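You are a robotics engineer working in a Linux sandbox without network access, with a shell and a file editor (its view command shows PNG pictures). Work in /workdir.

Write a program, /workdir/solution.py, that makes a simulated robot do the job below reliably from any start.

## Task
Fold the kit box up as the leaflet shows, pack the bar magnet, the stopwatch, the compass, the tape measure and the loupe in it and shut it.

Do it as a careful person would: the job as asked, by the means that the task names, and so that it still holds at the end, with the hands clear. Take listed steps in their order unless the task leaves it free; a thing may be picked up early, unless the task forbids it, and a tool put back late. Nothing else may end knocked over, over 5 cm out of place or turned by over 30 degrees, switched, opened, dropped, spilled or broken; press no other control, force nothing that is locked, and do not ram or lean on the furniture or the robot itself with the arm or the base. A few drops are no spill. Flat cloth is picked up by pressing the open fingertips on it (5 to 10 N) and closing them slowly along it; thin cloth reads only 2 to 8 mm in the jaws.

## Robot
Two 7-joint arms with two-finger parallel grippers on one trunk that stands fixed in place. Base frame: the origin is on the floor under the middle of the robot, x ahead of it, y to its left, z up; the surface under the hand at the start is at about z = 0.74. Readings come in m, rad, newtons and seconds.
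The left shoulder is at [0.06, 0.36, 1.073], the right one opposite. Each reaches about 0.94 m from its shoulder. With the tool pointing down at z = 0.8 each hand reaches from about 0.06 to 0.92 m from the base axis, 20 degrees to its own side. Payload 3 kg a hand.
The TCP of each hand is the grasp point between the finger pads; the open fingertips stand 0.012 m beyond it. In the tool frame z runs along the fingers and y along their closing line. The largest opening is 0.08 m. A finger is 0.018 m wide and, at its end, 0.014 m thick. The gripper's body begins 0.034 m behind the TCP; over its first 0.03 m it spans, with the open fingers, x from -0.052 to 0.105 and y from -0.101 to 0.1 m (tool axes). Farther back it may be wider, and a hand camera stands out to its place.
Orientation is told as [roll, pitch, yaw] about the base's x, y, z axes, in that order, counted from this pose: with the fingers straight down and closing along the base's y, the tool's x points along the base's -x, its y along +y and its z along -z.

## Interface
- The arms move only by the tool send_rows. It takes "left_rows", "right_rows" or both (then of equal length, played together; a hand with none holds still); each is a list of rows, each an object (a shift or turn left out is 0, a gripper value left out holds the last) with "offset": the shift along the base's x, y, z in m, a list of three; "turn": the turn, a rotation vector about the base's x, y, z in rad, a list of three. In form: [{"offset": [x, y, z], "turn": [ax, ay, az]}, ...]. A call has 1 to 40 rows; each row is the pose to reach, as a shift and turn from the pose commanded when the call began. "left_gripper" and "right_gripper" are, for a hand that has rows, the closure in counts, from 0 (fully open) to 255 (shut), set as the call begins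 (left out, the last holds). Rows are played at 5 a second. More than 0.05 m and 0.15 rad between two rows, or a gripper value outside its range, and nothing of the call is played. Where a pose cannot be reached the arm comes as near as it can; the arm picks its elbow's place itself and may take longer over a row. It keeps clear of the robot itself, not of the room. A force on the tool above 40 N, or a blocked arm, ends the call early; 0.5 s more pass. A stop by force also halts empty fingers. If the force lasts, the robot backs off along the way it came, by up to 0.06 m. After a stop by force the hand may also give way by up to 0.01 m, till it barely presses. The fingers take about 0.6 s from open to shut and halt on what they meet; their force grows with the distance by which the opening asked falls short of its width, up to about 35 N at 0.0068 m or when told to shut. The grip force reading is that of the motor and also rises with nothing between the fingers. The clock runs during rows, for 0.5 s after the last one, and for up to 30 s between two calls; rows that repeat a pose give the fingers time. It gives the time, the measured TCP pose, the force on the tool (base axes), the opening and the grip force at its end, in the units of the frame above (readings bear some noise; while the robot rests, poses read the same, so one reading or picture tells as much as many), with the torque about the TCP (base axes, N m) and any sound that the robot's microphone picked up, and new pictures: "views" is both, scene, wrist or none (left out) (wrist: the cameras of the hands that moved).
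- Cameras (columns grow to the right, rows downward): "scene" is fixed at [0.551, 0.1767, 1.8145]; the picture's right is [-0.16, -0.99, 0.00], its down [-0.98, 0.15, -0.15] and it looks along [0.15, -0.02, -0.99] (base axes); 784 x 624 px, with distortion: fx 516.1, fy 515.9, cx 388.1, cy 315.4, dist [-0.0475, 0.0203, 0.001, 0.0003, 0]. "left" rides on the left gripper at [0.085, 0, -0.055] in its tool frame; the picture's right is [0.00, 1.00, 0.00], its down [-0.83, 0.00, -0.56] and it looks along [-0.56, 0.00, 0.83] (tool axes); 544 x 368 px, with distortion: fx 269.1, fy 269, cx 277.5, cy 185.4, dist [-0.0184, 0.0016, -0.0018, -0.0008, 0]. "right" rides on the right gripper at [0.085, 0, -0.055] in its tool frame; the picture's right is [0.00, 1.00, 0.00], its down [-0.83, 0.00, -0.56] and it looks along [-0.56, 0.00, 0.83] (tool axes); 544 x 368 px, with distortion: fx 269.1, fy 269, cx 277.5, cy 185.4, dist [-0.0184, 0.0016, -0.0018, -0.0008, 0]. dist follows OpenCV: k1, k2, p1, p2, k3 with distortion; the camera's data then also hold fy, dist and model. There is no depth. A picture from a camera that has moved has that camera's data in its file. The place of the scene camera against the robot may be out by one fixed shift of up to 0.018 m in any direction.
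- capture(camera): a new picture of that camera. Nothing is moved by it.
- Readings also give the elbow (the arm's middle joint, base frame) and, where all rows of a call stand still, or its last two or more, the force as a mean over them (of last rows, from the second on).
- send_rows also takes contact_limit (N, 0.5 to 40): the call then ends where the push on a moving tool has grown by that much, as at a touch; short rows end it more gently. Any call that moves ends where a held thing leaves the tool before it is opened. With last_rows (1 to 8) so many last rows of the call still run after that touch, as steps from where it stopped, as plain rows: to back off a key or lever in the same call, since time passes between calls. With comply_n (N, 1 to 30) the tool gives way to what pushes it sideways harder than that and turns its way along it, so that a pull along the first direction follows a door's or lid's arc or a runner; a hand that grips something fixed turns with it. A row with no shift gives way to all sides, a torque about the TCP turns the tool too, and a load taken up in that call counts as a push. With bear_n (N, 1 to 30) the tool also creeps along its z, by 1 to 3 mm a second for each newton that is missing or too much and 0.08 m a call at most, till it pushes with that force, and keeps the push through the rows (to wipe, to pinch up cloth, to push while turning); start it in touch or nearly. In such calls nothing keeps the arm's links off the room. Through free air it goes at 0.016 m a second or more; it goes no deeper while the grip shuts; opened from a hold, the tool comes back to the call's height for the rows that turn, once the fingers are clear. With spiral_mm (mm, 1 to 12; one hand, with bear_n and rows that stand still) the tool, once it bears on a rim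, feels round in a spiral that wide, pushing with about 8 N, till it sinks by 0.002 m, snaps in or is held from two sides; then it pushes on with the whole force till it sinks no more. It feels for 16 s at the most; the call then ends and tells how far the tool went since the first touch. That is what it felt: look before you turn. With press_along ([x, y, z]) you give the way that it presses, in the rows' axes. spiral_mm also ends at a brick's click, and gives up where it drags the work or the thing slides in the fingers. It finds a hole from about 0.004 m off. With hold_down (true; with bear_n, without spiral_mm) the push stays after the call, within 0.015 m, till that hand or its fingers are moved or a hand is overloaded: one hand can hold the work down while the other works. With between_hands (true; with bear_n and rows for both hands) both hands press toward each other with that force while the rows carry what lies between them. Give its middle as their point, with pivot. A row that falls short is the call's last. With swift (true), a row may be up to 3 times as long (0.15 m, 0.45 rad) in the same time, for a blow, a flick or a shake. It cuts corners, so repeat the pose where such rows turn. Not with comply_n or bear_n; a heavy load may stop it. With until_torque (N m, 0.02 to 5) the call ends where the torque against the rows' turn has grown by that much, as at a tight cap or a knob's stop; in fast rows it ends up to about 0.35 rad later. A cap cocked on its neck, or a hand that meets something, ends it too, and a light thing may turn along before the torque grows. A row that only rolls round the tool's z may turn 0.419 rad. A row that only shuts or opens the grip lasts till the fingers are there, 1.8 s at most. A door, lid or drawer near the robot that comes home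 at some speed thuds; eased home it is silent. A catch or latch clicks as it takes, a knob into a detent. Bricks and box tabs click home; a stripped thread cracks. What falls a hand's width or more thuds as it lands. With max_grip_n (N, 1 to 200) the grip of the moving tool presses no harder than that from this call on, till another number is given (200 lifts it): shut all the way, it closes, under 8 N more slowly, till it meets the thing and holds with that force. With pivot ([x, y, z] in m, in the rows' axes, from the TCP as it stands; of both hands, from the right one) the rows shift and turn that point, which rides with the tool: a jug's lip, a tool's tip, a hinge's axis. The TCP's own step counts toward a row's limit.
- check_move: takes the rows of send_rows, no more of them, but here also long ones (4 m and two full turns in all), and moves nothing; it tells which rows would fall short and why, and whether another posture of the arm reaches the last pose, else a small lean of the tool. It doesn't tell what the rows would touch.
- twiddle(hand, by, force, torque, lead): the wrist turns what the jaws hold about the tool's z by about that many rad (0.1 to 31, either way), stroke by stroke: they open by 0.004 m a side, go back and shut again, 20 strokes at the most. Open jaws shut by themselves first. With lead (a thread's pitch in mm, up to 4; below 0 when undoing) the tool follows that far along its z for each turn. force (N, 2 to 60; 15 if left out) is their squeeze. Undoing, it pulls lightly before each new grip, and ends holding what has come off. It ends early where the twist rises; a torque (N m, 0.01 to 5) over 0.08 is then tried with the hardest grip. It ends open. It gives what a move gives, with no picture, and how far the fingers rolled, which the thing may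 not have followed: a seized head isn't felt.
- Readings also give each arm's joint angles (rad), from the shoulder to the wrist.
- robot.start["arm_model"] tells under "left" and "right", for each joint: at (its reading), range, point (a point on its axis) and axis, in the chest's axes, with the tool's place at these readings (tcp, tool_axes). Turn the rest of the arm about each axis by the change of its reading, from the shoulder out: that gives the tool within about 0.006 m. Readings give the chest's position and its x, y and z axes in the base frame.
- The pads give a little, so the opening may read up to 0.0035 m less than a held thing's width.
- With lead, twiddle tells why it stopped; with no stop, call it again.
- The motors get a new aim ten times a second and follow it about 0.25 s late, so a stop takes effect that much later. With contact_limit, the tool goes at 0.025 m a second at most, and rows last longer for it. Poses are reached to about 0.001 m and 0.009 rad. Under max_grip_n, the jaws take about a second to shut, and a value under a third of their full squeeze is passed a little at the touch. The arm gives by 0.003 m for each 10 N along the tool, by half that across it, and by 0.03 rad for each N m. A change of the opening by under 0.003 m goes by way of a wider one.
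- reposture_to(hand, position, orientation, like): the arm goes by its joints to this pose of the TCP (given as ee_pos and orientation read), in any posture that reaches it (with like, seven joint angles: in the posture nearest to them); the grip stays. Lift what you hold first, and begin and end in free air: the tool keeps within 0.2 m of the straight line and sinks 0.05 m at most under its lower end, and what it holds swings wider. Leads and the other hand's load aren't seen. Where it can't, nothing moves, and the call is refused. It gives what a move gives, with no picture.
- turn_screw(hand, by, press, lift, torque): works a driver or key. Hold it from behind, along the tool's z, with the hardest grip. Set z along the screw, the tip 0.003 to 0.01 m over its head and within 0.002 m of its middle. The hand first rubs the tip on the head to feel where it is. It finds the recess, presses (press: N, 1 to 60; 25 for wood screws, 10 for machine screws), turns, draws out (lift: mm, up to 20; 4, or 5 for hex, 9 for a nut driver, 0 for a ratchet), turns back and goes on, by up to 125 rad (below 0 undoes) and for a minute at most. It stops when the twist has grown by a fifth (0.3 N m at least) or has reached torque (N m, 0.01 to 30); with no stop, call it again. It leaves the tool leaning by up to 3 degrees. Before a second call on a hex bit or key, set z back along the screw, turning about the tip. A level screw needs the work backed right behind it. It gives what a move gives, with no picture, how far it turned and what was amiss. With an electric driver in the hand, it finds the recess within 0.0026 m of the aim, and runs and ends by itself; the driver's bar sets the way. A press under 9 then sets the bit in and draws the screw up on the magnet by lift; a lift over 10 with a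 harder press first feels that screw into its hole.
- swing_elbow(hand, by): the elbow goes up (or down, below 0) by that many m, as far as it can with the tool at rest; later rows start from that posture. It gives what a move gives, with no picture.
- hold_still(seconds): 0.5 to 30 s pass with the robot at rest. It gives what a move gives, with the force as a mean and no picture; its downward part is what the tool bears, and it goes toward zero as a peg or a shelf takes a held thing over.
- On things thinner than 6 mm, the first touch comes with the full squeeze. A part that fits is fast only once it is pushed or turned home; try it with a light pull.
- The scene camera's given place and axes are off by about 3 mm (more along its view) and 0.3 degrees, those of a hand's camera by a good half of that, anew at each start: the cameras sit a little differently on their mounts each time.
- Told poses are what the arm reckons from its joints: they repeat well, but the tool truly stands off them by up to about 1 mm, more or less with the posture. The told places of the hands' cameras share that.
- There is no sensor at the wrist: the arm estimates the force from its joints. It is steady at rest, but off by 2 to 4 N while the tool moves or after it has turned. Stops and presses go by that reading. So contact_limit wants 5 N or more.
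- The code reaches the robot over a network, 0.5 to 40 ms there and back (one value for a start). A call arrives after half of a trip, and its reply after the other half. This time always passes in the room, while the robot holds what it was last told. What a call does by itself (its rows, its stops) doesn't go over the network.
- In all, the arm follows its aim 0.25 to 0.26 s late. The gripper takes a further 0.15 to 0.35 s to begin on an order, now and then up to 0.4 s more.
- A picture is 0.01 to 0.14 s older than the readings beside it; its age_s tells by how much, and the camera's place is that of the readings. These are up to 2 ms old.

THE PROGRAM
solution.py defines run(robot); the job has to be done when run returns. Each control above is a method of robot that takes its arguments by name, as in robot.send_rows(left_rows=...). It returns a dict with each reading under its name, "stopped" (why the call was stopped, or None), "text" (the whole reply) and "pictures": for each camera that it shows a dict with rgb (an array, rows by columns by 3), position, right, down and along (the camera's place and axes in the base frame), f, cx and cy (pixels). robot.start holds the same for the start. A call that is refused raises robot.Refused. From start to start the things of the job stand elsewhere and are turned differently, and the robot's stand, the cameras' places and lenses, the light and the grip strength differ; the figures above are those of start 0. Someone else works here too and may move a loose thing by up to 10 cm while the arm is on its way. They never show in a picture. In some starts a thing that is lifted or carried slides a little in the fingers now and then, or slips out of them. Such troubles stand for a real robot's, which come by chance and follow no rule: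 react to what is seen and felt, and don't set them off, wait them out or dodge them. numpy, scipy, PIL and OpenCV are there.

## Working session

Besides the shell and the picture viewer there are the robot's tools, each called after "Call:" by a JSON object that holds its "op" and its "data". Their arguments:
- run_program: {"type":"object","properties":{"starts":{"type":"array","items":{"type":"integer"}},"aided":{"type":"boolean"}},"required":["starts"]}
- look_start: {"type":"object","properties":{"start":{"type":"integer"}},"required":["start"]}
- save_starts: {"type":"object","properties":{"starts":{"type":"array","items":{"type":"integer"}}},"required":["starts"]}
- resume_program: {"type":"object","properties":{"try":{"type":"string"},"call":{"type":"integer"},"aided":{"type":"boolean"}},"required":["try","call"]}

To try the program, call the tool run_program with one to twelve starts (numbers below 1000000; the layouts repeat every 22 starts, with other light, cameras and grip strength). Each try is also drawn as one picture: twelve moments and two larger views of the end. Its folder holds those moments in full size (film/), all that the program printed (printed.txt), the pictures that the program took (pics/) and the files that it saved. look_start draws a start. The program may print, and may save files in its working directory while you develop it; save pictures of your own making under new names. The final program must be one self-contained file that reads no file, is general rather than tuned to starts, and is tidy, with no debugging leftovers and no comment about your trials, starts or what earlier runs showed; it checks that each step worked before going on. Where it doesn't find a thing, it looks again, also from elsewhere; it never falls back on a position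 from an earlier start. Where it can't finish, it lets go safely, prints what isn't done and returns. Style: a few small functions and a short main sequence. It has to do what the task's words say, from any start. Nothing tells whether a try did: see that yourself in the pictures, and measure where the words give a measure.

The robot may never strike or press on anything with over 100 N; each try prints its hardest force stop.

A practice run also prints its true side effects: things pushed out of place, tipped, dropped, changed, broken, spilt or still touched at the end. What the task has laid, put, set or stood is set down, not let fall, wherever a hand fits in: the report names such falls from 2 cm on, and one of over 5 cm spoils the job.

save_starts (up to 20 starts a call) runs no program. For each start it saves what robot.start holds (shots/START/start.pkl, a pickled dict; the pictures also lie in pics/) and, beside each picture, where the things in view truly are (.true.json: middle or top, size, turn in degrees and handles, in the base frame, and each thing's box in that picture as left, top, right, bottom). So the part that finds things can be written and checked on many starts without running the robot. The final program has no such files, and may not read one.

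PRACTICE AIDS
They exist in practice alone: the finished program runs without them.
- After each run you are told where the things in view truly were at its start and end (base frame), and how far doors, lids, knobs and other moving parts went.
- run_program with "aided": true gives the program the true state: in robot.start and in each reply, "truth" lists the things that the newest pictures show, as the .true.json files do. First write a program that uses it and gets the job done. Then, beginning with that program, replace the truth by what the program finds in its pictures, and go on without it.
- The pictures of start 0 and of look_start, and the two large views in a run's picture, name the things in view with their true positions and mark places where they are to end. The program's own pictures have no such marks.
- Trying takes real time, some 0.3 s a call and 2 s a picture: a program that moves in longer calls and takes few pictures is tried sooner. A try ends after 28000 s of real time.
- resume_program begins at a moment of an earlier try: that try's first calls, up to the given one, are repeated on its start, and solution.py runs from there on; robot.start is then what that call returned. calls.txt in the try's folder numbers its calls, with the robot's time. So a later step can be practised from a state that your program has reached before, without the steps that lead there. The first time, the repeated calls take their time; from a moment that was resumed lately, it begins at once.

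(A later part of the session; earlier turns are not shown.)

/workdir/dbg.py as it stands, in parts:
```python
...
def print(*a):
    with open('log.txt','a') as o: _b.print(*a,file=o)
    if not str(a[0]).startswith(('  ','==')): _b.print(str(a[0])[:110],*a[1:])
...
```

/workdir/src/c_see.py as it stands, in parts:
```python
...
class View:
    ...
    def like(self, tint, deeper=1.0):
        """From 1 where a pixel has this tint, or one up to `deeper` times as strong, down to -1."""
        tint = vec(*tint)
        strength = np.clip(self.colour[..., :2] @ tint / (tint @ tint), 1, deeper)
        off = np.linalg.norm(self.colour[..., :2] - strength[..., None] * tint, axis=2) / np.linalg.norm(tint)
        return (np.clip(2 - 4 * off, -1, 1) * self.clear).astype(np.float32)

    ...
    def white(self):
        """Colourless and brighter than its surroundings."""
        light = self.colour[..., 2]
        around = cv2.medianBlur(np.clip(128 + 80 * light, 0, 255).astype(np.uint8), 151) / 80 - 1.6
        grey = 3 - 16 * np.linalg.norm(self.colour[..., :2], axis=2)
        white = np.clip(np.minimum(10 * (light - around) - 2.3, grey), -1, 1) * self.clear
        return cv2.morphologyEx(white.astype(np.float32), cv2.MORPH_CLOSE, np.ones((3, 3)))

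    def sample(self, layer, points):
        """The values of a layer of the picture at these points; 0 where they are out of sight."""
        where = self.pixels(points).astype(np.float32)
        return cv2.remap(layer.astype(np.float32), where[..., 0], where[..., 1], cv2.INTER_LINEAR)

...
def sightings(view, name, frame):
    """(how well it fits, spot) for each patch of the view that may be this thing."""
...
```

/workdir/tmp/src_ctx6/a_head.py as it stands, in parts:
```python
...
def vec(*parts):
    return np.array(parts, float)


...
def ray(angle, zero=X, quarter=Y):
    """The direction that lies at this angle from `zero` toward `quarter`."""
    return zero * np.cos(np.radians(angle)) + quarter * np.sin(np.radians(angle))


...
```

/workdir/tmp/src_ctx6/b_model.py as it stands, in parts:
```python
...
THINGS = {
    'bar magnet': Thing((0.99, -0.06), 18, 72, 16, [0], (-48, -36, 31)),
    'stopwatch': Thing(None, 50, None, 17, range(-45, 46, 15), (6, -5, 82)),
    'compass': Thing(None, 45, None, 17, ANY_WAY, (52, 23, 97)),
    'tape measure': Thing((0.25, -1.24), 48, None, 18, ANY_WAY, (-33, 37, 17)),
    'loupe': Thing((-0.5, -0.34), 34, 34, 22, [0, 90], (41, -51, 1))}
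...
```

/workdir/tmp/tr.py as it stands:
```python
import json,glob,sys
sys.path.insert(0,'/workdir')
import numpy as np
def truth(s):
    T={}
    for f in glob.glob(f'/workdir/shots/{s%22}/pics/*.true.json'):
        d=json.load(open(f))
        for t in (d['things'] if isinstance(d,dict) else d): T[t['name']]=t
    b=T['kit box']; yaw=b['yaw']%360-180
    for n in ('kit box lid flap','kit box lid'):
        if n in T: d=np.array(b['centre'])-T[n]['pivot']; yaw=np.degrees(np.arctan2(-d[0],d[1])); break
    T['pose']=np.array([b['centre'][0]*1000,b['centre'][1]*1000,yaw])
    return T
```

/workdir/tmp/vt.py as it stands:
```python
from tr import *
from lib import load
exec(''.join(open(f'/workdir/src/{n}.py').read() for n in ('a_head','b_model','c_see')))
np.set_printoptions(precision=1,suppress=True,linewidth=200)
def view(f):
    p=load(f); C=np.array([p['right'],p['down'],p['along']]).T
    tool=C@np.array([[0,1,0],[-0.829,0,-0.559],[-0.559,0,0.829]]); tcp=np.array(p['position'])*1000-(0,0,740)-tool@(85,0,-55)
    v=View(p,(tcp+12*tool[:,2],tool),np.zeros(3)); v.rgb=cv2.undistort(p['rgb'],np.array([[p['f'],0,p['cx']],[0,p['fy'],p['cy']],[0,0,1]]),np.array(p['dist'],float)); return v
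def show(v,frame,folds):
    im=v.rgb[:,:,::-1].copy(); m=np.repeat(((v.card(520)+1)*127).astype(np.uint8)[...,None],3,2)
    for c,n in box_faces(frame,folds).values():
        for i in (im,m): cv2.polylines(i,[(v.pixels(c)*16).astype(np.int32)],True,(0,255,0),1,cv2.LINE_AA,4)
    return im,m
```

View /workdir/tmp/s.png

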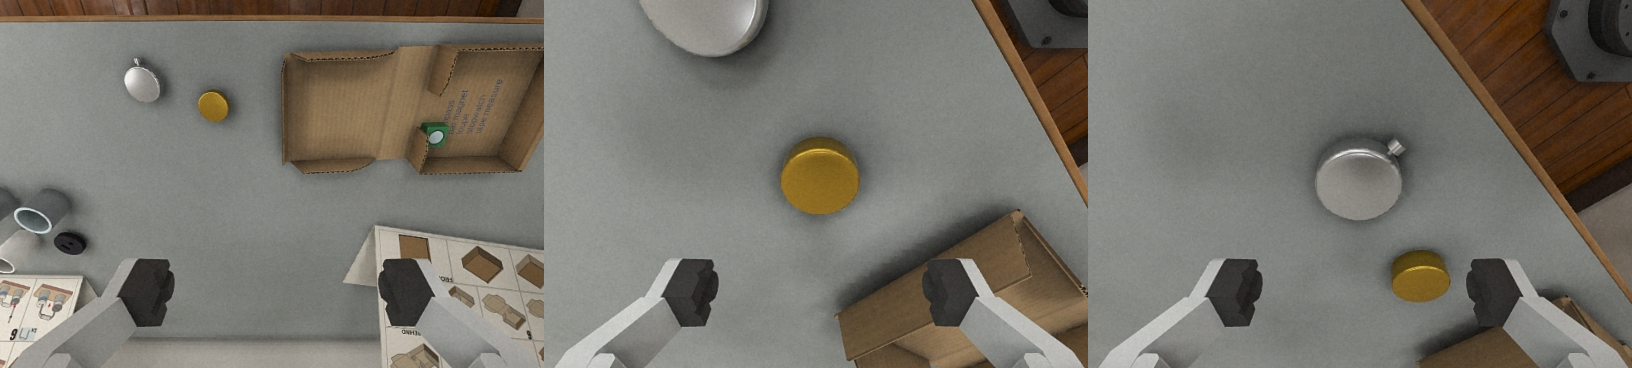

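```bash
cd /workdir/tmp; cat > t10.py <<'EOF'
import sys,glob,os,json; sys.path.insert(0,'/workdir')
exec(open('/workdir/tmp/vt.py').read())
fs=sorted(glob.glob('/workdir/runs/058_start130/pics/*.png'))
ims=[]
for f in [f for f in fs if 'right' in f][-11:]+['/workdir/runs/054_start130/pics/'+n for n in ('453_left.png','454_right.png','460_left.png')]:
    v=view(f); print(os.path.basename(f),{n[:4]:[(round(float(a),2),s[:2].round().astype(int).tolist()) for a,s in sightings(v,n,vec(637,49,2))] for n in ('stopwatch','compass','tape measure')})
for f in fs[-3:]:
    v=view(f); ims.append(np.vstack([((l+1)*127).astype(np.uint8) for l in (v.white(),v.like(THINGS['tape measure'].tint,1.3))]))
cv2.imwrite('s.png',cv2.resize(np.hstack(ims),None,fx=.7,fy=.7))
for f,p in ((fs[-3],(598,-440,17)),(fs[-2],(634,-344,17)),(fs[-1],(598,-440,17))):
    v=view(f); P=vec(*p)+np.array([[r*ray(a) for r in range(0,18,2)] for a in range(0,360,10)])
    print([np.percentile(v.sample(v.colour[...,i],P),[10,50,90]).round(2).tolist() for i in range(3)])
EOF
python3 t10.py
```

```text
377_right.png {'stop': [], 'comp': [], 'tape': []}
392_right.png {'stop': [(0.3, [958, 277]), (0.32, [997, -74]), (0.93, [818, -351])], 'comp': [], 'tape': []}
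410_right.png {'stop': [(0.26, [958, 277]), (0.3, [995, -73])], 'comp': [], 'tape': []}
432_right.png {'stop': [(0.33, [995, -73])], 'comp': [], 'tape': []}
452_right.png {'stop': [(0.23, [958, 277]), (0.32, [996, -73])], 'comp': [(0.85, [688, 67])], 'tape': []}
457_right.png {'stop': [(0.58, [926, 81]), (0.27, [775, 4]), (0.37, [775, 87])], 'comp': [(0.94, [688, 67])], 'tape': [(0.23, [690, 67])]}
471_right.png {'stop': [(0.33, [996, -74])], 'comp': [(0.88, [759, -331])], 'tape': []}
490_right.png {'stop': [(0.28, [958, 277]), (0.36, [996, -74])], 'comp': [], 'tape': [(0.68, [635, -347])]}
508_right.png {'stop': [(0.3, [995, -73])], 'comp': [], 'tape': [(0.69, [635, -345])]}
512_right.png {'stop': [], 'comp': [], 'tape': [(0.75, [636, -342])]}
518_right.png {'stop': [], 'comp': [], 'tape': [(0.72, [633, -341]), (0.42, [498, -373])]}
453_left.png {'stop': [(0.99, [641, 35])], 'comp': [], 'tape': [(0.77, [828, 312]), (0.49, [668, 88])]}
454_right.png {'stop': [(0.34, [997, -74]), (0.97, [637, 32])], 'comp': [(0.44, [660, 91])], 'tape': [(0.35, [663, 108])]}
460_left.png {'stop': [(0.53, [884, -38]), (0.89, [641, 34])], 'comp': [], 'tape': [(0.5, [661, 67])]}
[[0.02, 0.03, 0.04], [-0.0, 0.0, 0.02], [0.06, 0.19, 0.4]]
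[[0.27, 0.28, 0.29], [-1.05, -1.02, -0.99], [-0.29, -0.24, -0.19]]
[[0.03, 0.04, 0.05], [-0.02, -0.01, -0.01], [-0.12, 0.03, 0.1]]
```

View /workdir/tmp/s.png

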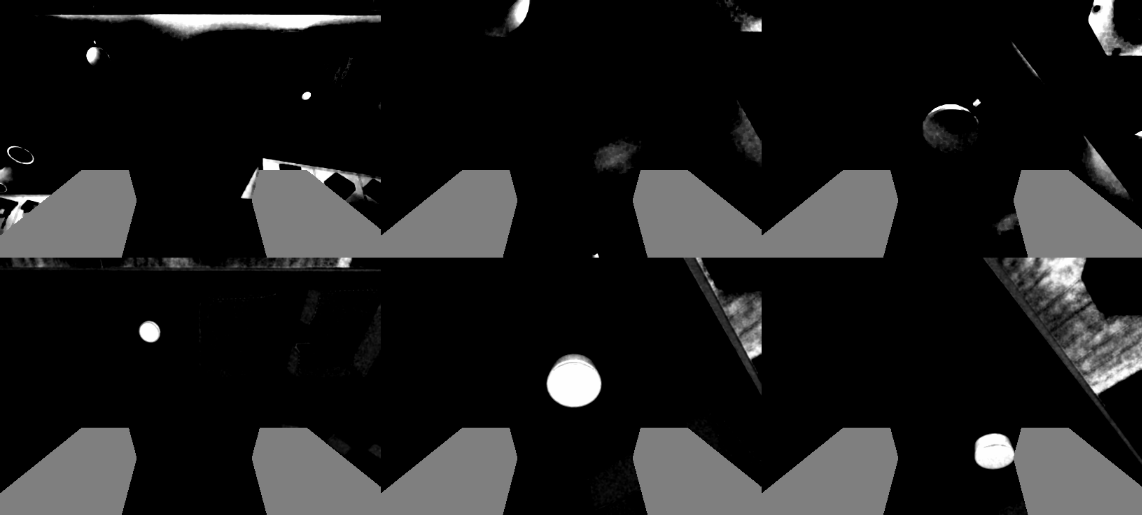

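```bash
cd /workdir && ls && wc -l src/*.py
```

```text
dbg.py
dev.py
e1.py
ed.py
iksim.py
kin.py
lg.py
lib.py
mk.py
mock.py
mot.py
pics
runs
sheet.py
shots
slip.sh
solution.py
src
st.py
start0
stepsim.py
tj.py
tmp
x_a.py
x_flip.py
x_retry.py
x_slip.py
   54 src/a_head.py
   80 src/b_model.py
  210 src/c_see.py
  188 src/d_move.py
  131 src/e_plan.py
  181 src/f_pack.py
  328 src/g_fold.py
   59 src/h_run.py
 1231 total
```

```bash
cd /workdir && cat src/a_head.py src/b_*.py src/c_*.py
```

```text
"""Fold the kit box, pack the five things in it and shut it.

Lengths are in mm and angles in degrees. The room frame is the base frame lowered onto
the table top. The box frame has its origin in the middle of the box's floor, with X away
from the robot and Y toward the front wall, which lies on the robot's left.
"""
from collections import namedtuple
from contextlib import suppress
from functools import partial
from itertools import product, takewhile

import cv2
import numpy as np
from scipy.ndimage import maximum_filter1d
from scipy.optimize import minimize
from scipy.spatial.transform import Rotation

TABLE_Z = 740
HANDS = ('left', 'right')
SIDE = {'left': 1, 'right': -1}
X, Y, Z = np.eye(3)
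ROOM = np.zeros(3)
TRIES = 3
AGAIN = True                    # what a step returns when it wants another round


class Trouble(Exception):
    """A step did not work."""


def vec(*parts):
    return np.array(parts, float)


def turn(axis, angle):
    return cv2.Rodrigues(axis * np.radians(angle))[0]


def ray(angle, zero=X, quarter=Y):
    """The direction that lies at this angle from `zero` toward `quarter`."""
    return zero * np.cos(np.radians(angle)) + quarter * np.sin(np.radians(angle))


def wrap(angle, period):
    return (angle + period / 2) % period - period / 2


def place(frame, points):
    """Points of a frame (x, y, yaw) on the table, in the room."""
    return points @ turn(Z, frame[2]).T + vec(frame[0], frame[1], 0)


def unplace(frame, points):
    return (points - vec(frame[0], frame[1], 0)) @ turn(Z, frame[2])


# ---------------------------------------------------------------- the box and the things

def make_panels():
    """name: (parent, a point of its crease, direction away from it, corners) on the flat blank."""
    def strip(*edge):
        return list(edge) + [(-x, y) for x, y in edge[::-1]]

    panels = {
        'floor': (None, (0, 0), Y, strip((86.6, -81.5), (86.6, 81.5))),
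        'front': ('floor', (0, 81.5), Y, strip((88, 81.5), (88, 132.5))),
        'top': ('front', (0, 132.5), Y, strip((86, 132.5), (86, 139.4))),
        'inner': ('top', (0, 139.4), Y, strip((85, 139.4), (82, 188.5))),
        'back': ('floor', (0, -81.5), -Y, strip((88, -81.5), (88, -132.8))),
        'lid': ('back', (0, -132.8), -Y, strip((82, -132.8), (82, -285.6))),
        'flap': ('lid', (0, -285.6), -Y, strip((77, -285.6), (66, -329)))}
    wing = [(8, 0), (16, 17), (26, 26), (38, 34), (55, 42), (130, 42), (146, 0)]
    side = [(86.6, -78.3), (138.2, -78.3), (138.2, 78.3), (86.6, 78.3)]
    ear = [(89.5, 78.3), (136.3, 78.3), (136.3, 117), (127, 136.5), (89.5, 136.5)]
    for s, end in ((1, 'far'), (-1, 'near')):
        panels[end + ' wing'] = ('lid', (s * 82, 0), s * X, [(s * (82 + h), -132.8 - a) for a, h in wing])
        panels[end + ' side'] = ('floor', (s * 86.6, 0), s * X, [(s * x, y) for x, y in side])
        for t, which in ((1, 'front'), (-1, 'back')):
            panels[f'{end} {which} ear'] = (end + ' side', (0, t * 78.3), t * Y, [(s * x, t * y) for x, y in ear])
    return {name: (parent, vec(*crease, 1.5), np.cross(out, Z), np.c_[corners, [1.5] * len(corners)])
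            for name, (parent, crease, out, corners) in panels.items()}


PANELS = make_panels()
CONTENTS = np.array(list(product((-84, 84), (-78, 74), (3, 25))))


def box_faces(frame, folds):
    """(corners, normal) of each panel in the room, with the creases folded by `folds`."""
    moves, faces = {None: (turn(Z, frame[2]), vec(frame[0], frame[1], 0))}, {}
    for name, (parent, crease, axis, corners) in PANELS.items():
        R, shift = moves[parent]
        fold = turn(axis, folds.get(name, 0))
        R, shift = moves[name] = R @ fold, shift + R @ (crease - fold @ crease)
        faces[name] = corners @ R.T + shift, R[:, 2]
    return faces


# tint: None for a thing known by its white dial. A thing's spot is (x, y, direction of its
# width). grips: directions of the jaws, counted from there. slot: its spot in the box.
Thing = namedtuple('Thing', 'tint width length height grips slot')
ANY_WAY = range(-90, 90, 15)
THINGS = {
    'bar magnet': Thing((0.99, -0.06), 18, 72, 16, [0], (-48, -36, 31)),
    'stopwatch': Thing(None, 50, None, 17, range(-45, 46, 15), (6, -5, 82)),
    'compass': Thing(None, 45, None, 17, ANY_WAY, (52, 23, 97)),
    'tape measure': Thing((0.25, -1.24), 48, None, 18, ANY_WAY, (-33, 37, 17)),
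    'loupe': Thing((-0.5, -0.34), 34, 34, 22, [0, 90], (41, -51, 1))}
CROWN = np.array([(x, -y, 0) for x in (-4, 4) for y in (28, 34)])


def rim(name, inset=0):
    """Points round the foot of a thing, about its own middle."""
    thing = THINGS[name]
    if thing.length is None:
        return np.array([ray(a) * (thing.width / 2 - inset) for a in range(0, 360, 15)])
    corners = np.array([(1, 1, 0), (-1, 1, 0), (-1, -1, 0), (1, -1, 0)]) * (thing.width / 2, thing.length / 2, 0)
    return np.linspace(corners, np.roll(corners, 1, 0), 6, endpoint=False).reshape(-1, 3)


def footprint(name):
    return np.r_[rim(name), CROWN] if name == 'stopwatch' else rim(name)


def in_box(frame, spot):
    return bool(np.all(np.abs(unplace(frame, vec(*spot[:2], 0))) < 76))


def lid_room(frame, points):
    """How far points in the box keep from where the lid's wings and flap come down."""
    x, y, _ = unplace(frame, points).T
    return min(80.5 - np.abs(x).max(), 68.5 - y.max())


# ---------------------------------------------------------------- seeing

RIM = 6                         # width of the table's wooden rim
CARD_TINT = (0.20, -0.26)       # log(red / green) and log(blue / green), against the grey table
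FINGER = np.array([(x, y, z) for z, w, out in ((2, 12, 58), (-46, 16, 74)) for x in (-w, w) for y in (35, out)])


class View:
    """An undistorted hand-camera picture, with its colours taken against the table's grey."""

    def __init__(self, picture, pose, mount):
        lens = np.array([[picture['f'], 0, picture['cx']], [0, picture['fy'], picture['cy']], [0, 0, 1]])
        tip, R = pose
        self.eye = vec(*picture['position']) * 1000 - TABLE_Z * Z + R @ mount
        self.matrix = lens @ np.array([picture[k] for k in ('right', 'down', 'along')])
        rgb = cv2.undistort(picture['rgb'].astype(np.float32) + 5, lens, vec(*picture['dist']))
        clear = (rgb.min(2) >= 5).astype(np.uint8)
        for s in (1, -1):
            cv2.fillConvexPoly(clear, cv2.convexHull(self.pixels(tip + FINGER * (1, s, 1) @ R.T).astype(np.int32)), 0)
        self.clear = cv2.erode(clear, np.ones((5, 5))) > 0
        log = np.log(cv2.GaussianBlur(rgb, (0, 0), 0.8) + 1e-3)
        colour = np.dstack([log[..., 0] - log[..., 1], log[..., 2] - log[..., 1], log[..., 1]])
        rows, cols = np.indices(clear.shape)
        rays = np.dstack([cols, rows, np.ones(clear.shape)]) @ np.linalg.inv(self.matrix).T
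        self.ground = self.eye + rays * (self.eye[2] / np.maximum(-rays[..., 2:], 1e-3))
        seen = colour[self.clear & (np.linalg.norm(self.ground - self.eye, axis=2) < 3 * self.eye[2])]
        warmth = seen[:, 0] - seen[:, 1]
        self.colour = colour - np.median(seen[warmth < np.percentile(warmth, 12) + 0.2], axis=0)

    def pixels(self, points):
        p = (points - self.eye) @ self.matrix.T
        return p[..., :2] / np.maximum(p[..., 2:], 1)

    def like(self, tint, deeper=1.0):
        """From 1 where a pixel has this tint, or one up to `deeper` times as strong, down to -1."""
        tint = vec(*tint)
        strength = np.clip(self.colour[..., :2] @ tint / (tint @ tint), 1, deeper)
        off = np.linalg.norm(self.colour[..., :2] - strength[..., None] * tint, axis=2) / np.linalg.norm(tint)
        return (np.clip(2 - 4 * off, -1, 1) * self.clear).astype(np.float32)

    def on_table(self, edge):
        return self.ground[..., 0] > edge + RIM + 4

    def card(self, edge):
        """Card against the table, in light or shade; against the wooden floor, in full light only."""
        lit = np.minimum(self.like(CARD_TINT), np.clip(4 + 10 * self.colour[..., 2], -1, 1))
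        return np.where(self.on_table(edge), self.like(CARD_TINT, 1.6), lit * 0.4 * self.clear).astype(np.float32)

    def white(self):
        """Colourless and brighter than its surroundings."""
        light = self.colour[..., 2]
        around = cv2.medianBlur(np.clip(128 + 80 * light, 0, 255).astype(np.uint8), 151) / 80 - 1.6
        grey = 3 - 16 * np.linalg.norm(self.colour[..., :2], axis=2)
        white = np.clip(np.minimum(10 * (light - around) - 2.3, grey), -1, 1) * self.clear
        return cv2.morphologyEx(white.astype(np.float32), cv2.MORPH_CLOSE, np.ones((3, 3)))

    def sample(self, layer, points):
        """The values of a layer of the picture at these points; 0 where they are out of sight."""
        where = self.pixels(points).astype(np.float32)
        return cv2.remap(layer.astype(np.float32), where[..., 0], where[..., 1], cv2.INTER_LINEAR)

    def cover(self, shapes):
        """The pixels that these convex shapes cover."""
        mask = np.zeros(self.clear.shape, np.uint8)
        for corners in shapes:
            cv2.fillConvexPoly(mask, cv2.convexHull((self.pixels(corners) * 16).astype(np.int32)), 1, shift=4)
        return mask


def grown(mask, by):
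    return cv2.dilate(mask, np.ones((2 * by + 1, 2 * by + 1)))


def climb(score, start, steps):
    """The best of `score` near `start`, by trying ever smaller steps."""
    now, best = vec(*start), score(start)
    for size in (8, 4, 2, 1, 0.5):
        better = True
        while better:
            better = False
            for step in np.r_[np.diag(steps), -np.diag(steps)] * size:
                while (value := score(now + step)) > best:
                    now, best, better = now + step, value, True
    return now, best


def polish(score, start, steps):
    """Go on from there in directions that change several values at once."""
    options = {'initial_simplex': start + 8 * np.r_[[0 * start], np.diag(steps)], 'xatol': 0.2, 'fatol': 5}
    return minimize(lambda at: -score(at), start, method='Nelder-Mead', options=options).x


def box_cover(view, frame, folds):
    faces = box_faces(frame, folds).values()
    return view.cover([corners + 1.5 * normal * np.sign(normal @ (view.eye - corners[0])) for corners, normal in faces])


def agreement(views, edge, frame, folds):
    """How well the box's outline agrees with the card seen over the table, up to 1. Things may lie in the box."""
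    right = total = 0
    for view in views:
        card = view.card(edge) * view.on_table(edge)
        card = np.where(view.cover([place(frame, CONTENTS)]), np.maximum(card, 0), card)
        mask = box_cover(view, frame, folds)
        halo = grown(mask, 30) - mask
        right += (card * mask).sum() - (np.maximum(card, 0) * halo).sum()
        total += (np.abs(card) * mask).sum()
    return right / max(total, 5000)


def fit_box(views, edge, frame, folds, free=()):
    """Lay the box's outline on the card in the views: its frame, its folds and how well it fits.

    The `free` creases are measured too; where the views cannot tell, they stay as given.
    """
    cards = [view.card(edge) for view in views]
    given = vec(*(folds.get(name, 0) for name in free))

    def state(guess):
        return guess[:3], {**folds, **dict(zip(free, guess[3:]))}

    def score(guess):
        covered = sum(card.ravel() @ box_cover(view, *state(guess)).ravel() for card, view in zip(cards, views))
        return covered - 4 * np.abs(guess[3:] - given).sum()

    steps = [1, 1, 0.3] + [1.5] * len(free)
    guess = np.r_[climb(lambda at: score(np.r_[at, given]), frame, steps[:3])[0], given]
    for _ in range(1 + bool(free)):
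        scan = [np.r_[guess[:3], angles] for angles in product(range(0, 91, 15), repeat=len(free))]
        guess = polish(score, climb(score, max([guess] + scan, key=score), steps)[0], steps)
    return *state(guess), agreement(views, edge, *state(guess))


def find_box(views, edge, folds, free=(), near=None):
    """The best fit of the box: `near` this frame if it fits well there, else anywhere on the table."""
    starts = [vec(edge + 150, y, yaw) for yaw in (0, -40, 40) for y in (50, 150, -50)]
    fits = []
    for start in starts if near is None else [near] + starts:
        fits.append(fit_box(views, edge, start, folds, free))
        if fits[-1][2] > 0.92:
            break
    return max(fits, key=lambda fit: fit[2])


def find_edge(views):
    """x of the table's front edge: its wooden rim ends where the grey top begins."""
    xs = np.arange(450, 650, 0.5)
    points = np.stack(np.meshgrid(xs, np.arange(-450, 450, 5.0), [0.0], indexing='ij'), -1)[:, :, 0]
    warm = sum(view.sample(view.clear & (view.colour[..., 0] - view.colour[..., 1] > 0.25), points) for view in views)
    seen = sum(view.sample(view.clear, points) for view in views)
    wood = xs[(warm.sum(1) > 0.8 * seen.sum(1)) & (seen.sum(1) > 60)]
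    return wood.max() - RIM if len(wood) else None


def thing_cover(view, name, spot, floor):
    """The pixels that show a thing's tint, or its dial."""
    thing = THINGS[name]
    if thing.tint is None:
        return view.cover([place(spot, rim(name, inset=3) + (floor + thing.height - 1) * Z)])
    return view.cover([place(spot, np.r_[rim(name), rim(name) + thing.height * Z] + floor * Z)])


def read_dial(view, middle):
    """Whose dial this is, by the brass round it, and the way in which its red hand points."""
    dial = middle + np.array([[r * ray(a) for r in range(6, 26)] for a in range(0, 360, 3)])
    red, blue = (view.sample(view.colour[..., i], dial) for i in (0, 1))
    brass = np.percentile((-blue - 1.3 * red)[:, 13:].max(1), 75) > 0.1
    return 'compass' if brass else 'stopwatch', 3 * red[:, :12].mean(1).argmax()


def sightings(view, name, frame):
    """(how well it fits, spot) for each patch of the view that may be this thing."""
    thing = THINGS[name]
    layer = view.like(thing.tint, 1.3) if thing.tint else view.white()
    for patch in cv2.findContours((layer > 0).astype(np.uint8), cv2.RETR_LIST, cv2.CHAIN_APPROX_NONE)[0]:
        hull = cv2.convexHull(patch)
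        if cv2.contourArea(hull) < 60:
            continue
        shadow = cv2.moments(view.ground[hull[..., 1], hull[..., 0], :2].astype(np.float32))
        sight = vec(shadow['m10'], shadow['m01'], 0) / max(shadow['m00'], 1) - view.eye
        level = thing.height / 2 if thing.tint else thing.height - 1
        floor = 3 * in_box(frame, view.eye + sight * (1 - level / view.eye[2]))
        x, y, z = view.eye + sight * (1 - (floor + level) / view.eye[2])
        size = thing_cover(view, name, (x, y, 0), floor).sum()
        if abs(y) > 560 or not 480 < x < 1080 or not 0.4 * size < cv2.contourArea(hull) < 1.6 * size:
            continue
        if thing.tint:
            filled = cv2.fillConvexPoly(layer.copy(), hull, 1).ravel()
            spot, _ = max((climb(lambda at: filled @ thing_cover(view, name, at, floor).ravel(), (x, y, a), [1, 1, 2])
                           for a in (range(0, 180, 30) if thing.length else [0])), key=lambda found: found[1])
        else:
            owner, pointer = read_dial(view, vec(x, y, z))
            spot = vec(x, y, pointer + 90)
            if owner != name:
                continue
        mask = thing_cover(view, name, spot, floor)
        halo = grown(mask, 3 + int(np.sqrt(size) / 6)) - grown(mask, 2)
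        yield ((layer > 0) * mask).sum() / max(size, mask.sum()) - ((layer > 0) * halo).sum() / halo.sum(), spot


def find_things(views, frame, names):
    """name: spot of each of these things that the views show."""
    spots = {}
    for name in names:
        found = [pair for view in views for pair in sightings(view, name, frame) if pair[0] > 0.4]
        if found:
            spots[name] = max(found, key=lambda pair: pair[0])[1]
    return spots
```

```bash
cd /workdir && cat src/d_*.py src/e_*.py
```

```text
# ---------------------------------------------------------------- moving
# A pose is the point between the fingertips and a lean: (x, y, z, yaw, roll, pitch). With no
# lean the fingers point down, the jaws lie along Y and the camera is on the robot's side.

DOWNWARD = np.diag([-1.0, 1, -1])
UPRIGHT = (0, 0, 0)
OPEN = 80
INWARD_SWING = 0.25


def axes(lean):
    return turn(Y, lean[2]) @ turn(X, lean[1]) @ turn(Z, lean[0]) @ DOWNWARD


def wrist_yaw(hand, yaw):
    """The same yaw, within the range of that wrist."""
    return wrap(yaw + 60 * SIDE[hand], 360) - 60 * SIDE[hand]


def lean_of(hand, R):
    yaw, roll, pitch = Rotation.from_matrix(R @ DOWNWARD).as_euler('zxy', degrees=True)
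    return wrist_yaw(hand, yaw), roll, pitch


def pose(tip, lean):
    return np.r_[tip, lean].astype(float)


def above(at, rise):
    return at + vec(0, 0, rise, 0, 0, 0)


def level(at, height):
    return above(at, height - at[2])


def backed(at, length):
    """The pose that lies this far back along the fingers."""
    return pose(at[:3] - length * axes(at[3:])[:, 2], at[3:])


def counts(gap):
    return int(round(255 * (1 - min(gap, OPEN) / OPEN)))


class Hands:
    """The two hands. Poses are given in `frame`; a move that ends early raises Trouble."""

    def __init__(self, robot):
        self.robot, self.reply = robot, robot.start
        self.frame = ROOM
        self.mount = {hand: np.zeros(3) for hand in HANDS}
        self.clicks = 0

    def tool(self, hand):
        """The fingertips' place and the tool's axes in the room."""
        R = Rotation.from_euler('xyz', self.reply[hand + '_orientation']).as_matrix() @ DOWNWARD
        return vec(*self.reply[hand + '_ee_pos']) * 1000 - TABLE_Z * Z + 12 * R[:, 2], R

    def pose(self, hand):
        tip, R = self.tool(hand)
        return pose(unplace(self.frame, tip), lean_of(hand, turn(Z, -self.frame[2]) @ R))

    def gap(self, hand):
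        return self.reply[hand + '_finger_gap'] * 1000

    def row(self, hand, at):
        tip, R = self.tool(hand)
        goal = turn(Z, self.frame[2]) @ axes(at[3:])
        offset = place(self.frame, at[:3]) - tip - 12 * (goal[:, 2] - R[:, 2])
        swing, yaw = Rotation.from_matrix(goal @ R.T).as_rotvec(), at[3] - self.pose(hand)[3]
        if abs(yaw) > 150 and yaw * swing[2] < 0:
            swing *= 1 - 2 * np.pi / np.linalg.norm(swing)
        return {'offset': (offset / 1000).tolist(), 'turn': swing.tolist()}

    def can_reach(self, hand, first, *rest):
        rows = [self.row(hand, at) for at in (*np.linspace(self.pose(hand), first, 6)[1:], *rest)]
        return 'fall short' not in self.robot.check_move(**{hand + '_rows': rows})['text']

    def send(self, **call):
        self.reply = self.robot.send_rows(**call)
        text = self.reply['text']
        self.clicks += sum(line.count('click') for line in text.splitlines() if line.startswith('heard'))
        return self.reply['stopped'] or ('out of reach' in text and 'a pose is out of reach')

    def play(self, paths, step=40, **options):
        """Take the hands through their poses together, by `step` mm a row at most."""
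        corners = np.array([[self.pose(hand), *path] for hand, path in paths.items()]).swapaxes(0, 1)
        poses, spin = [], min(0.75 * step, 7.5)
        for a, b in zip(corners, corners[1:]):
            rows = max(np.linalg.norm((b - a)[:, :3], axis=1).max() / step, np.abs(b - a)[:, 3:].sum(1).max() / spin, 1)
            poses += list(np.linspace(a, b, int(np.ceil(rows)) + 1)[1:])
        while poses:
            batch = list(takewhile(lambda at: np.abs(at - poses[0])[:, 3].max() < 140, poses[:40]))
            poses = poses[len(batch):]
            call = {hand + '_rows': [self.row(hand, at[i]) for at in batch] for i, hand in enumerate(paths)}
            stop = self.send(**call, **options)
            if stop and 'contact_limit' in options:
                return
            if stop:
                raise Trouble(stop)

    def move(self, hand, *path, gap=None, **options):
        if gap is not None:
            options[hand + '_gripper'] = counts(gap)
        self.play({hand: path}, **options)

    def grip(self, hand, gap, force=200):
        """Open or shut the jaws where they are; the opening that they come to."""
        self.send(**{hand + '_rows': [{'offset': [0, 0, 0]}] * 3, hand + '_gripper': counts(gap)}, max_grip_n=force)
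        return self.gap(hand)

    def lift(self, hand, rise):
        self.move(hand, *(above(self.pose(hand), z) for z in (2, 5, 10, rise)))

    def let_up(self, hand):
        """Take a hand gently off what it holds down."""
        self.move(hand, *(backed(self.pose(hand), length) for length in (2, 5, 10, 20)))

    def feel(self, hand, at, step=0.8, limit=5):
        """Go to this pose, or till the hand meets something; how far short it stays."""
        self.move(hand, at, step=step, contact_limit=limit)
        return np.linalg.norm((self.pose(hand) - at)[:3])

    def bear(self, hand, force, *path, step=10):
        """Push down with this force along the path, and keep pushing till the hand is moved."""
        self.move(hand, *path, *[path[-1] if path else self.pose(hand)] * 5, step=step,
                  bear_n=force, press_along=[0, 0, -1], hold_down=True)

    def press(self, hand, at, force):
        """Set the fingertips on card that lies on the table and hold it down."""
        start = level(at, 9 + 9 * np.sin(np.radians(abs(at[4]))))
        self.move(hand, above(start, 25), above(start, 6), start)
        self.feel(hand, above(start, -10))
        self.bear(hand, force)

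    def wait(self, seconds):
        self.reply = self.robot.hold_still(seconds=seconds)

    def views(self, *hands):
        self.wait(0.5)
        pictures = {hand: self.robot.capture(camera=hand)['pictures'][hand] for hand in hands}
        return [View(pictures[hand], self.tool(hand), self.mount[hand]) for hand in hands]

    def straighten(self, hand, inward=INWARD_SWING):
        """An arm's posture drifts as it works: bring it back, with the elbow swung this far (rad) inward."""
        joints, like = self.reply[hand + '_joint angles'], [0.1 + inward, 0.2, 0.1 - inward, 1.9, inward / 2, 1.3, 0.2]
        if abs((joints[0] - joints[2]) / 2 - inward) > 0.08:
            with suppress(self.robot.Refused):
                self.reply = self.robot.reposture_to(hand=hand, position=self.reply[hand + '_ee_pos'],
                                                     orientation=self.reply[hand + '_orientation'], like=like)

    def backed_to(self, hand, height):
        at = self.pose(hand)
        return backed(at, max(height - at[2], 0))

    def withdraw(self, left):
        """Draw both hands back, the left one to this pose in the room and the right one to its mirror image."""
        def go():
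            paths = {hand: [self.backed_to(hand, 210), ends[hand]] for hand in HANDS}
            self.play(paths, left_gripper=0, right_gripper=0)

        self.frame = ROOM
        ends = {'left': left, 'right': left * (1, -1, 1, -1, -1, 1)}
        try:
            go()
        except Trouble as trouble:
            print(trouble)
            self.come_free()
            go()
        for hand in HANDS:
            self.straighten(hand)

    def come_free(self):
        """Let go of any card and take the hands apart and off the walls, one at a time and each as far as it can."""
        self.frame = ROOM
        if self.reply['left_elbow'][1] > 0.36:
            with suppress(self.robot.Refused):
                self.reply = self.robot.swing_elbow(hand='left', by=0.1)
        for hand in HANDS:
            if self.gap(hand) < 30:
                self.grip(hand, 34)
        for hand in HANDS * 2:
            x, _, z, yaw, roll, _ = clear = self.backed_to(hand, 130)
            with suppress(Trouble):
                self.move(hand, clear, vec(max(x, 540), 190 * SIDE[hand], z, yaw, roll / 2, 0), step=15)


# ---------------------------------------------------------------- keeping track and keeping clear

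CELL, CORNER, GRID = 2, vec(380, -620, 0), (380, 620, 90)
AT_EDGE, INWARD = 42, 110       # how far the middle of the box stands from the edge for folding and for packing
OVER_EDGE = [pose((594, 195, 243), (0, 0, 25)), pose((640, 240, 320), (0, 0, 20))]
OVER_TABLE = [pose((590, 250, 340), (0, 0, 0)), pose((720, 195, 280), (0, 0, 0)), pose((620, 320, 260), (0, 0, 15))]


def cells(points):
    return np.clip((points - CORNER) / CELL + 0.5, 0, np.subtract(GRID, 1)).astype(np.int32)


def find_clutter(views, edge, shapes):
    """A height map of what else stands about, taken to rise steeply behind any line that `shapes` don't explain."""
    points = np.moveaxis(np.indices(GRID[:2] + (1,))[..., 0], 0, -1) * CELL + CORNER
    marks = np.zeros(GRID[:2], np.uint8)
    for view in views:
        lines = np.hypot(*np.gradient(cv2.GaussianBlur(view.colour[..., 2], (0, 0), 1))) > 0.025
        lines &= (grown(view.cover(shapes), 8) | grown(np.uint8(~view.clear), 3)) == 0
        _, labels, stats, _ = cv2.connectedComponentsWithStats(grown(np.uint8(lines), 2))
        long = stats[:, 2:4].max(axis=1) > 70
        marks |= (view.sample(lines & long[labels], points) > 0.5) & (points[..., 0] > edge + 25)
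    behind = np.maximum.accumulate(cv2.morphologyEx(marks, cv2.MORPH_CLOSE, np.ones((21, 59))), axis=0)
    return np.minimum(2 * CELL * behind.cumsum(axis=0), 250).astype(np.uint8)


class Space:
    """The free room round things that stand on the table, height by height."""

    def __init__(self, shapes, heights=0):
        for corners in shapes:
            foot, top = cv2.convexHull(cells(corners)[:, [1, 0]].copy()), int(corners[:, 2].max() + 1.5)
            heights = np.maximum(heights, cv2.fillConvexPoly(np.zeros(GRID[:2], np.uint8), foot, top))
        self.levels = np.array([CELL * np.minimum(cv2.distanceTransform(np.uint8(heights <= z), cv2.DIST_L2, 5), 50)
                                for z in range(0, GRID[2] * CELL, CELL)], np.uint8)

    def room(self, points):
        """How far it is, sideways, from each point to something that reaches higher."""
        x, y, z = cells(points).T
        return self.levels[z, x, y].astype(float)

    def crowding(self, points, margin):
        return (np.maximum(margin - self.room(points), 0) ** 2).sum()


class Rig(Hands):
    """The hands and what they have seen: the table's edge, the box, the things and the clutter."""

    def __init__(self, robot):
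        super().__init__(robot)
        self.edge = self.box = self.clutter = None
        self.folds, self.spots, self.fell = {}, {}, {}
        self.tried = {name: [] for name in THINGS}      # yaws of grips that came to nothing

    def see_box(self, views, free):
        """Measure the box's frame and these creases; whether the box was found."""
        frame, folds, fit = find_box(views, self.edge, self.folds, free, near=self.box)
        if fit >= 0.75:
            self.box, self.folds = frame, folds
        return fit >= 0.75

    def look(self, *free):
        """Look at the box by the table's edge. Poses are then given in its frame."""
        for lookout in OVER_EDGE + OVER_TABLE:
            self.withdraw(lookout)
            if self.see_box(self.views(*HANDS), free):
                self.frame = self.box
                return
        raise Trouble('the box is not in sight')

    def survey(self, *wanted):
        """Look over the table till the box and the wanted things are found. Poses are then given in the room."""
        spots = {}
        for lookout in OVER_TABLE + OVER_EDGE:
            self.withdraw(lookout)
            views = self.views(*HANDS)
            if self.see_box(views, ()):
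                spots = {**find_things(views, self.box, THINGS), **spots}
                if all(name in spots for name in wanted):
                    self.spots.update(spots)
                    return
        raise Trouble('not in sight: ' + (', '.join(name for name in wanted if name not in spots) or 'the box'))

    def shapes(self, skip=None):
        things = [place(spot, np.r_[footprint(name), footprint(name) + (THINGS[name].height + 3) * Z])
                  for name, spot in self.spots.items() if name != skip]
        return things + [corners for corners, _ in box_faces(self.box, self.folds).values()]

    def space(self, name, taboo=()):
        """The free room for handling a thing; `taboo` are places where it must not be left."""
        return Space(self.shapes(skip=name) + list(taboo), self.clutter)

    def edge_at(self, y):
        """X of the table's edge at this Y of the box frame."""
        return (self.edge - place(self.box, y * Y)[0]) / np.cos(np.radians(self.box[2]))

    def work_frame(self, inward):
        return vec(self.edge + inward, 40, 0)


def calibrate(rig, hand):
    """Find how far a hand's camera sits off its told place: that error turns round with the hand."""
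    middle, seen = vec(0, 90 * SIDE[hand] - 30, 0), []
    rig.frame = rig.box
    for yaw in vec(45, -135) * SIDE[hand]:
        rig.move(hand, pose(middle - 65 * ray(yaw) + 240 * Z, (yaw, 0, 0)))
        seen.append(place(fit_box(rig.views(hand), rig.edge, rig.box, rig.folds)[0], middle))
    if np.linalg.norm(seen[0] - seen[1]) < 16:
        rig.mount[hand] += (seen[0] - seen[1]) / 2 @ rig.tool(hand)[1]
    rig.withdraw(OVER_TABLE[0])


def get_bearings(rig):
    """Find the table's edge, the box and the things."""
    for lookout in OVER_TABLE[:1] + OVER_EDGE:
        rig.withdraw(lookout)
        views = rig.views(*HANDS)
        rig.edge = find_edge(views)
        if rig.edge:
            break
    else:
        raise Trouble("the table's edge is not in sight")
    rig.box = find_box(views, rig.edge, rig.folds)[0]
    for hand in HANDS:
        calibrate(rig, hand)
    views = rig.views(*HANDS)
    rig.edge = find_edge(views) or rig.edge
    rig.survey(*THINGS)
    rig.clutter = find_clutter(views, rig.edge, rig.shapes())
```

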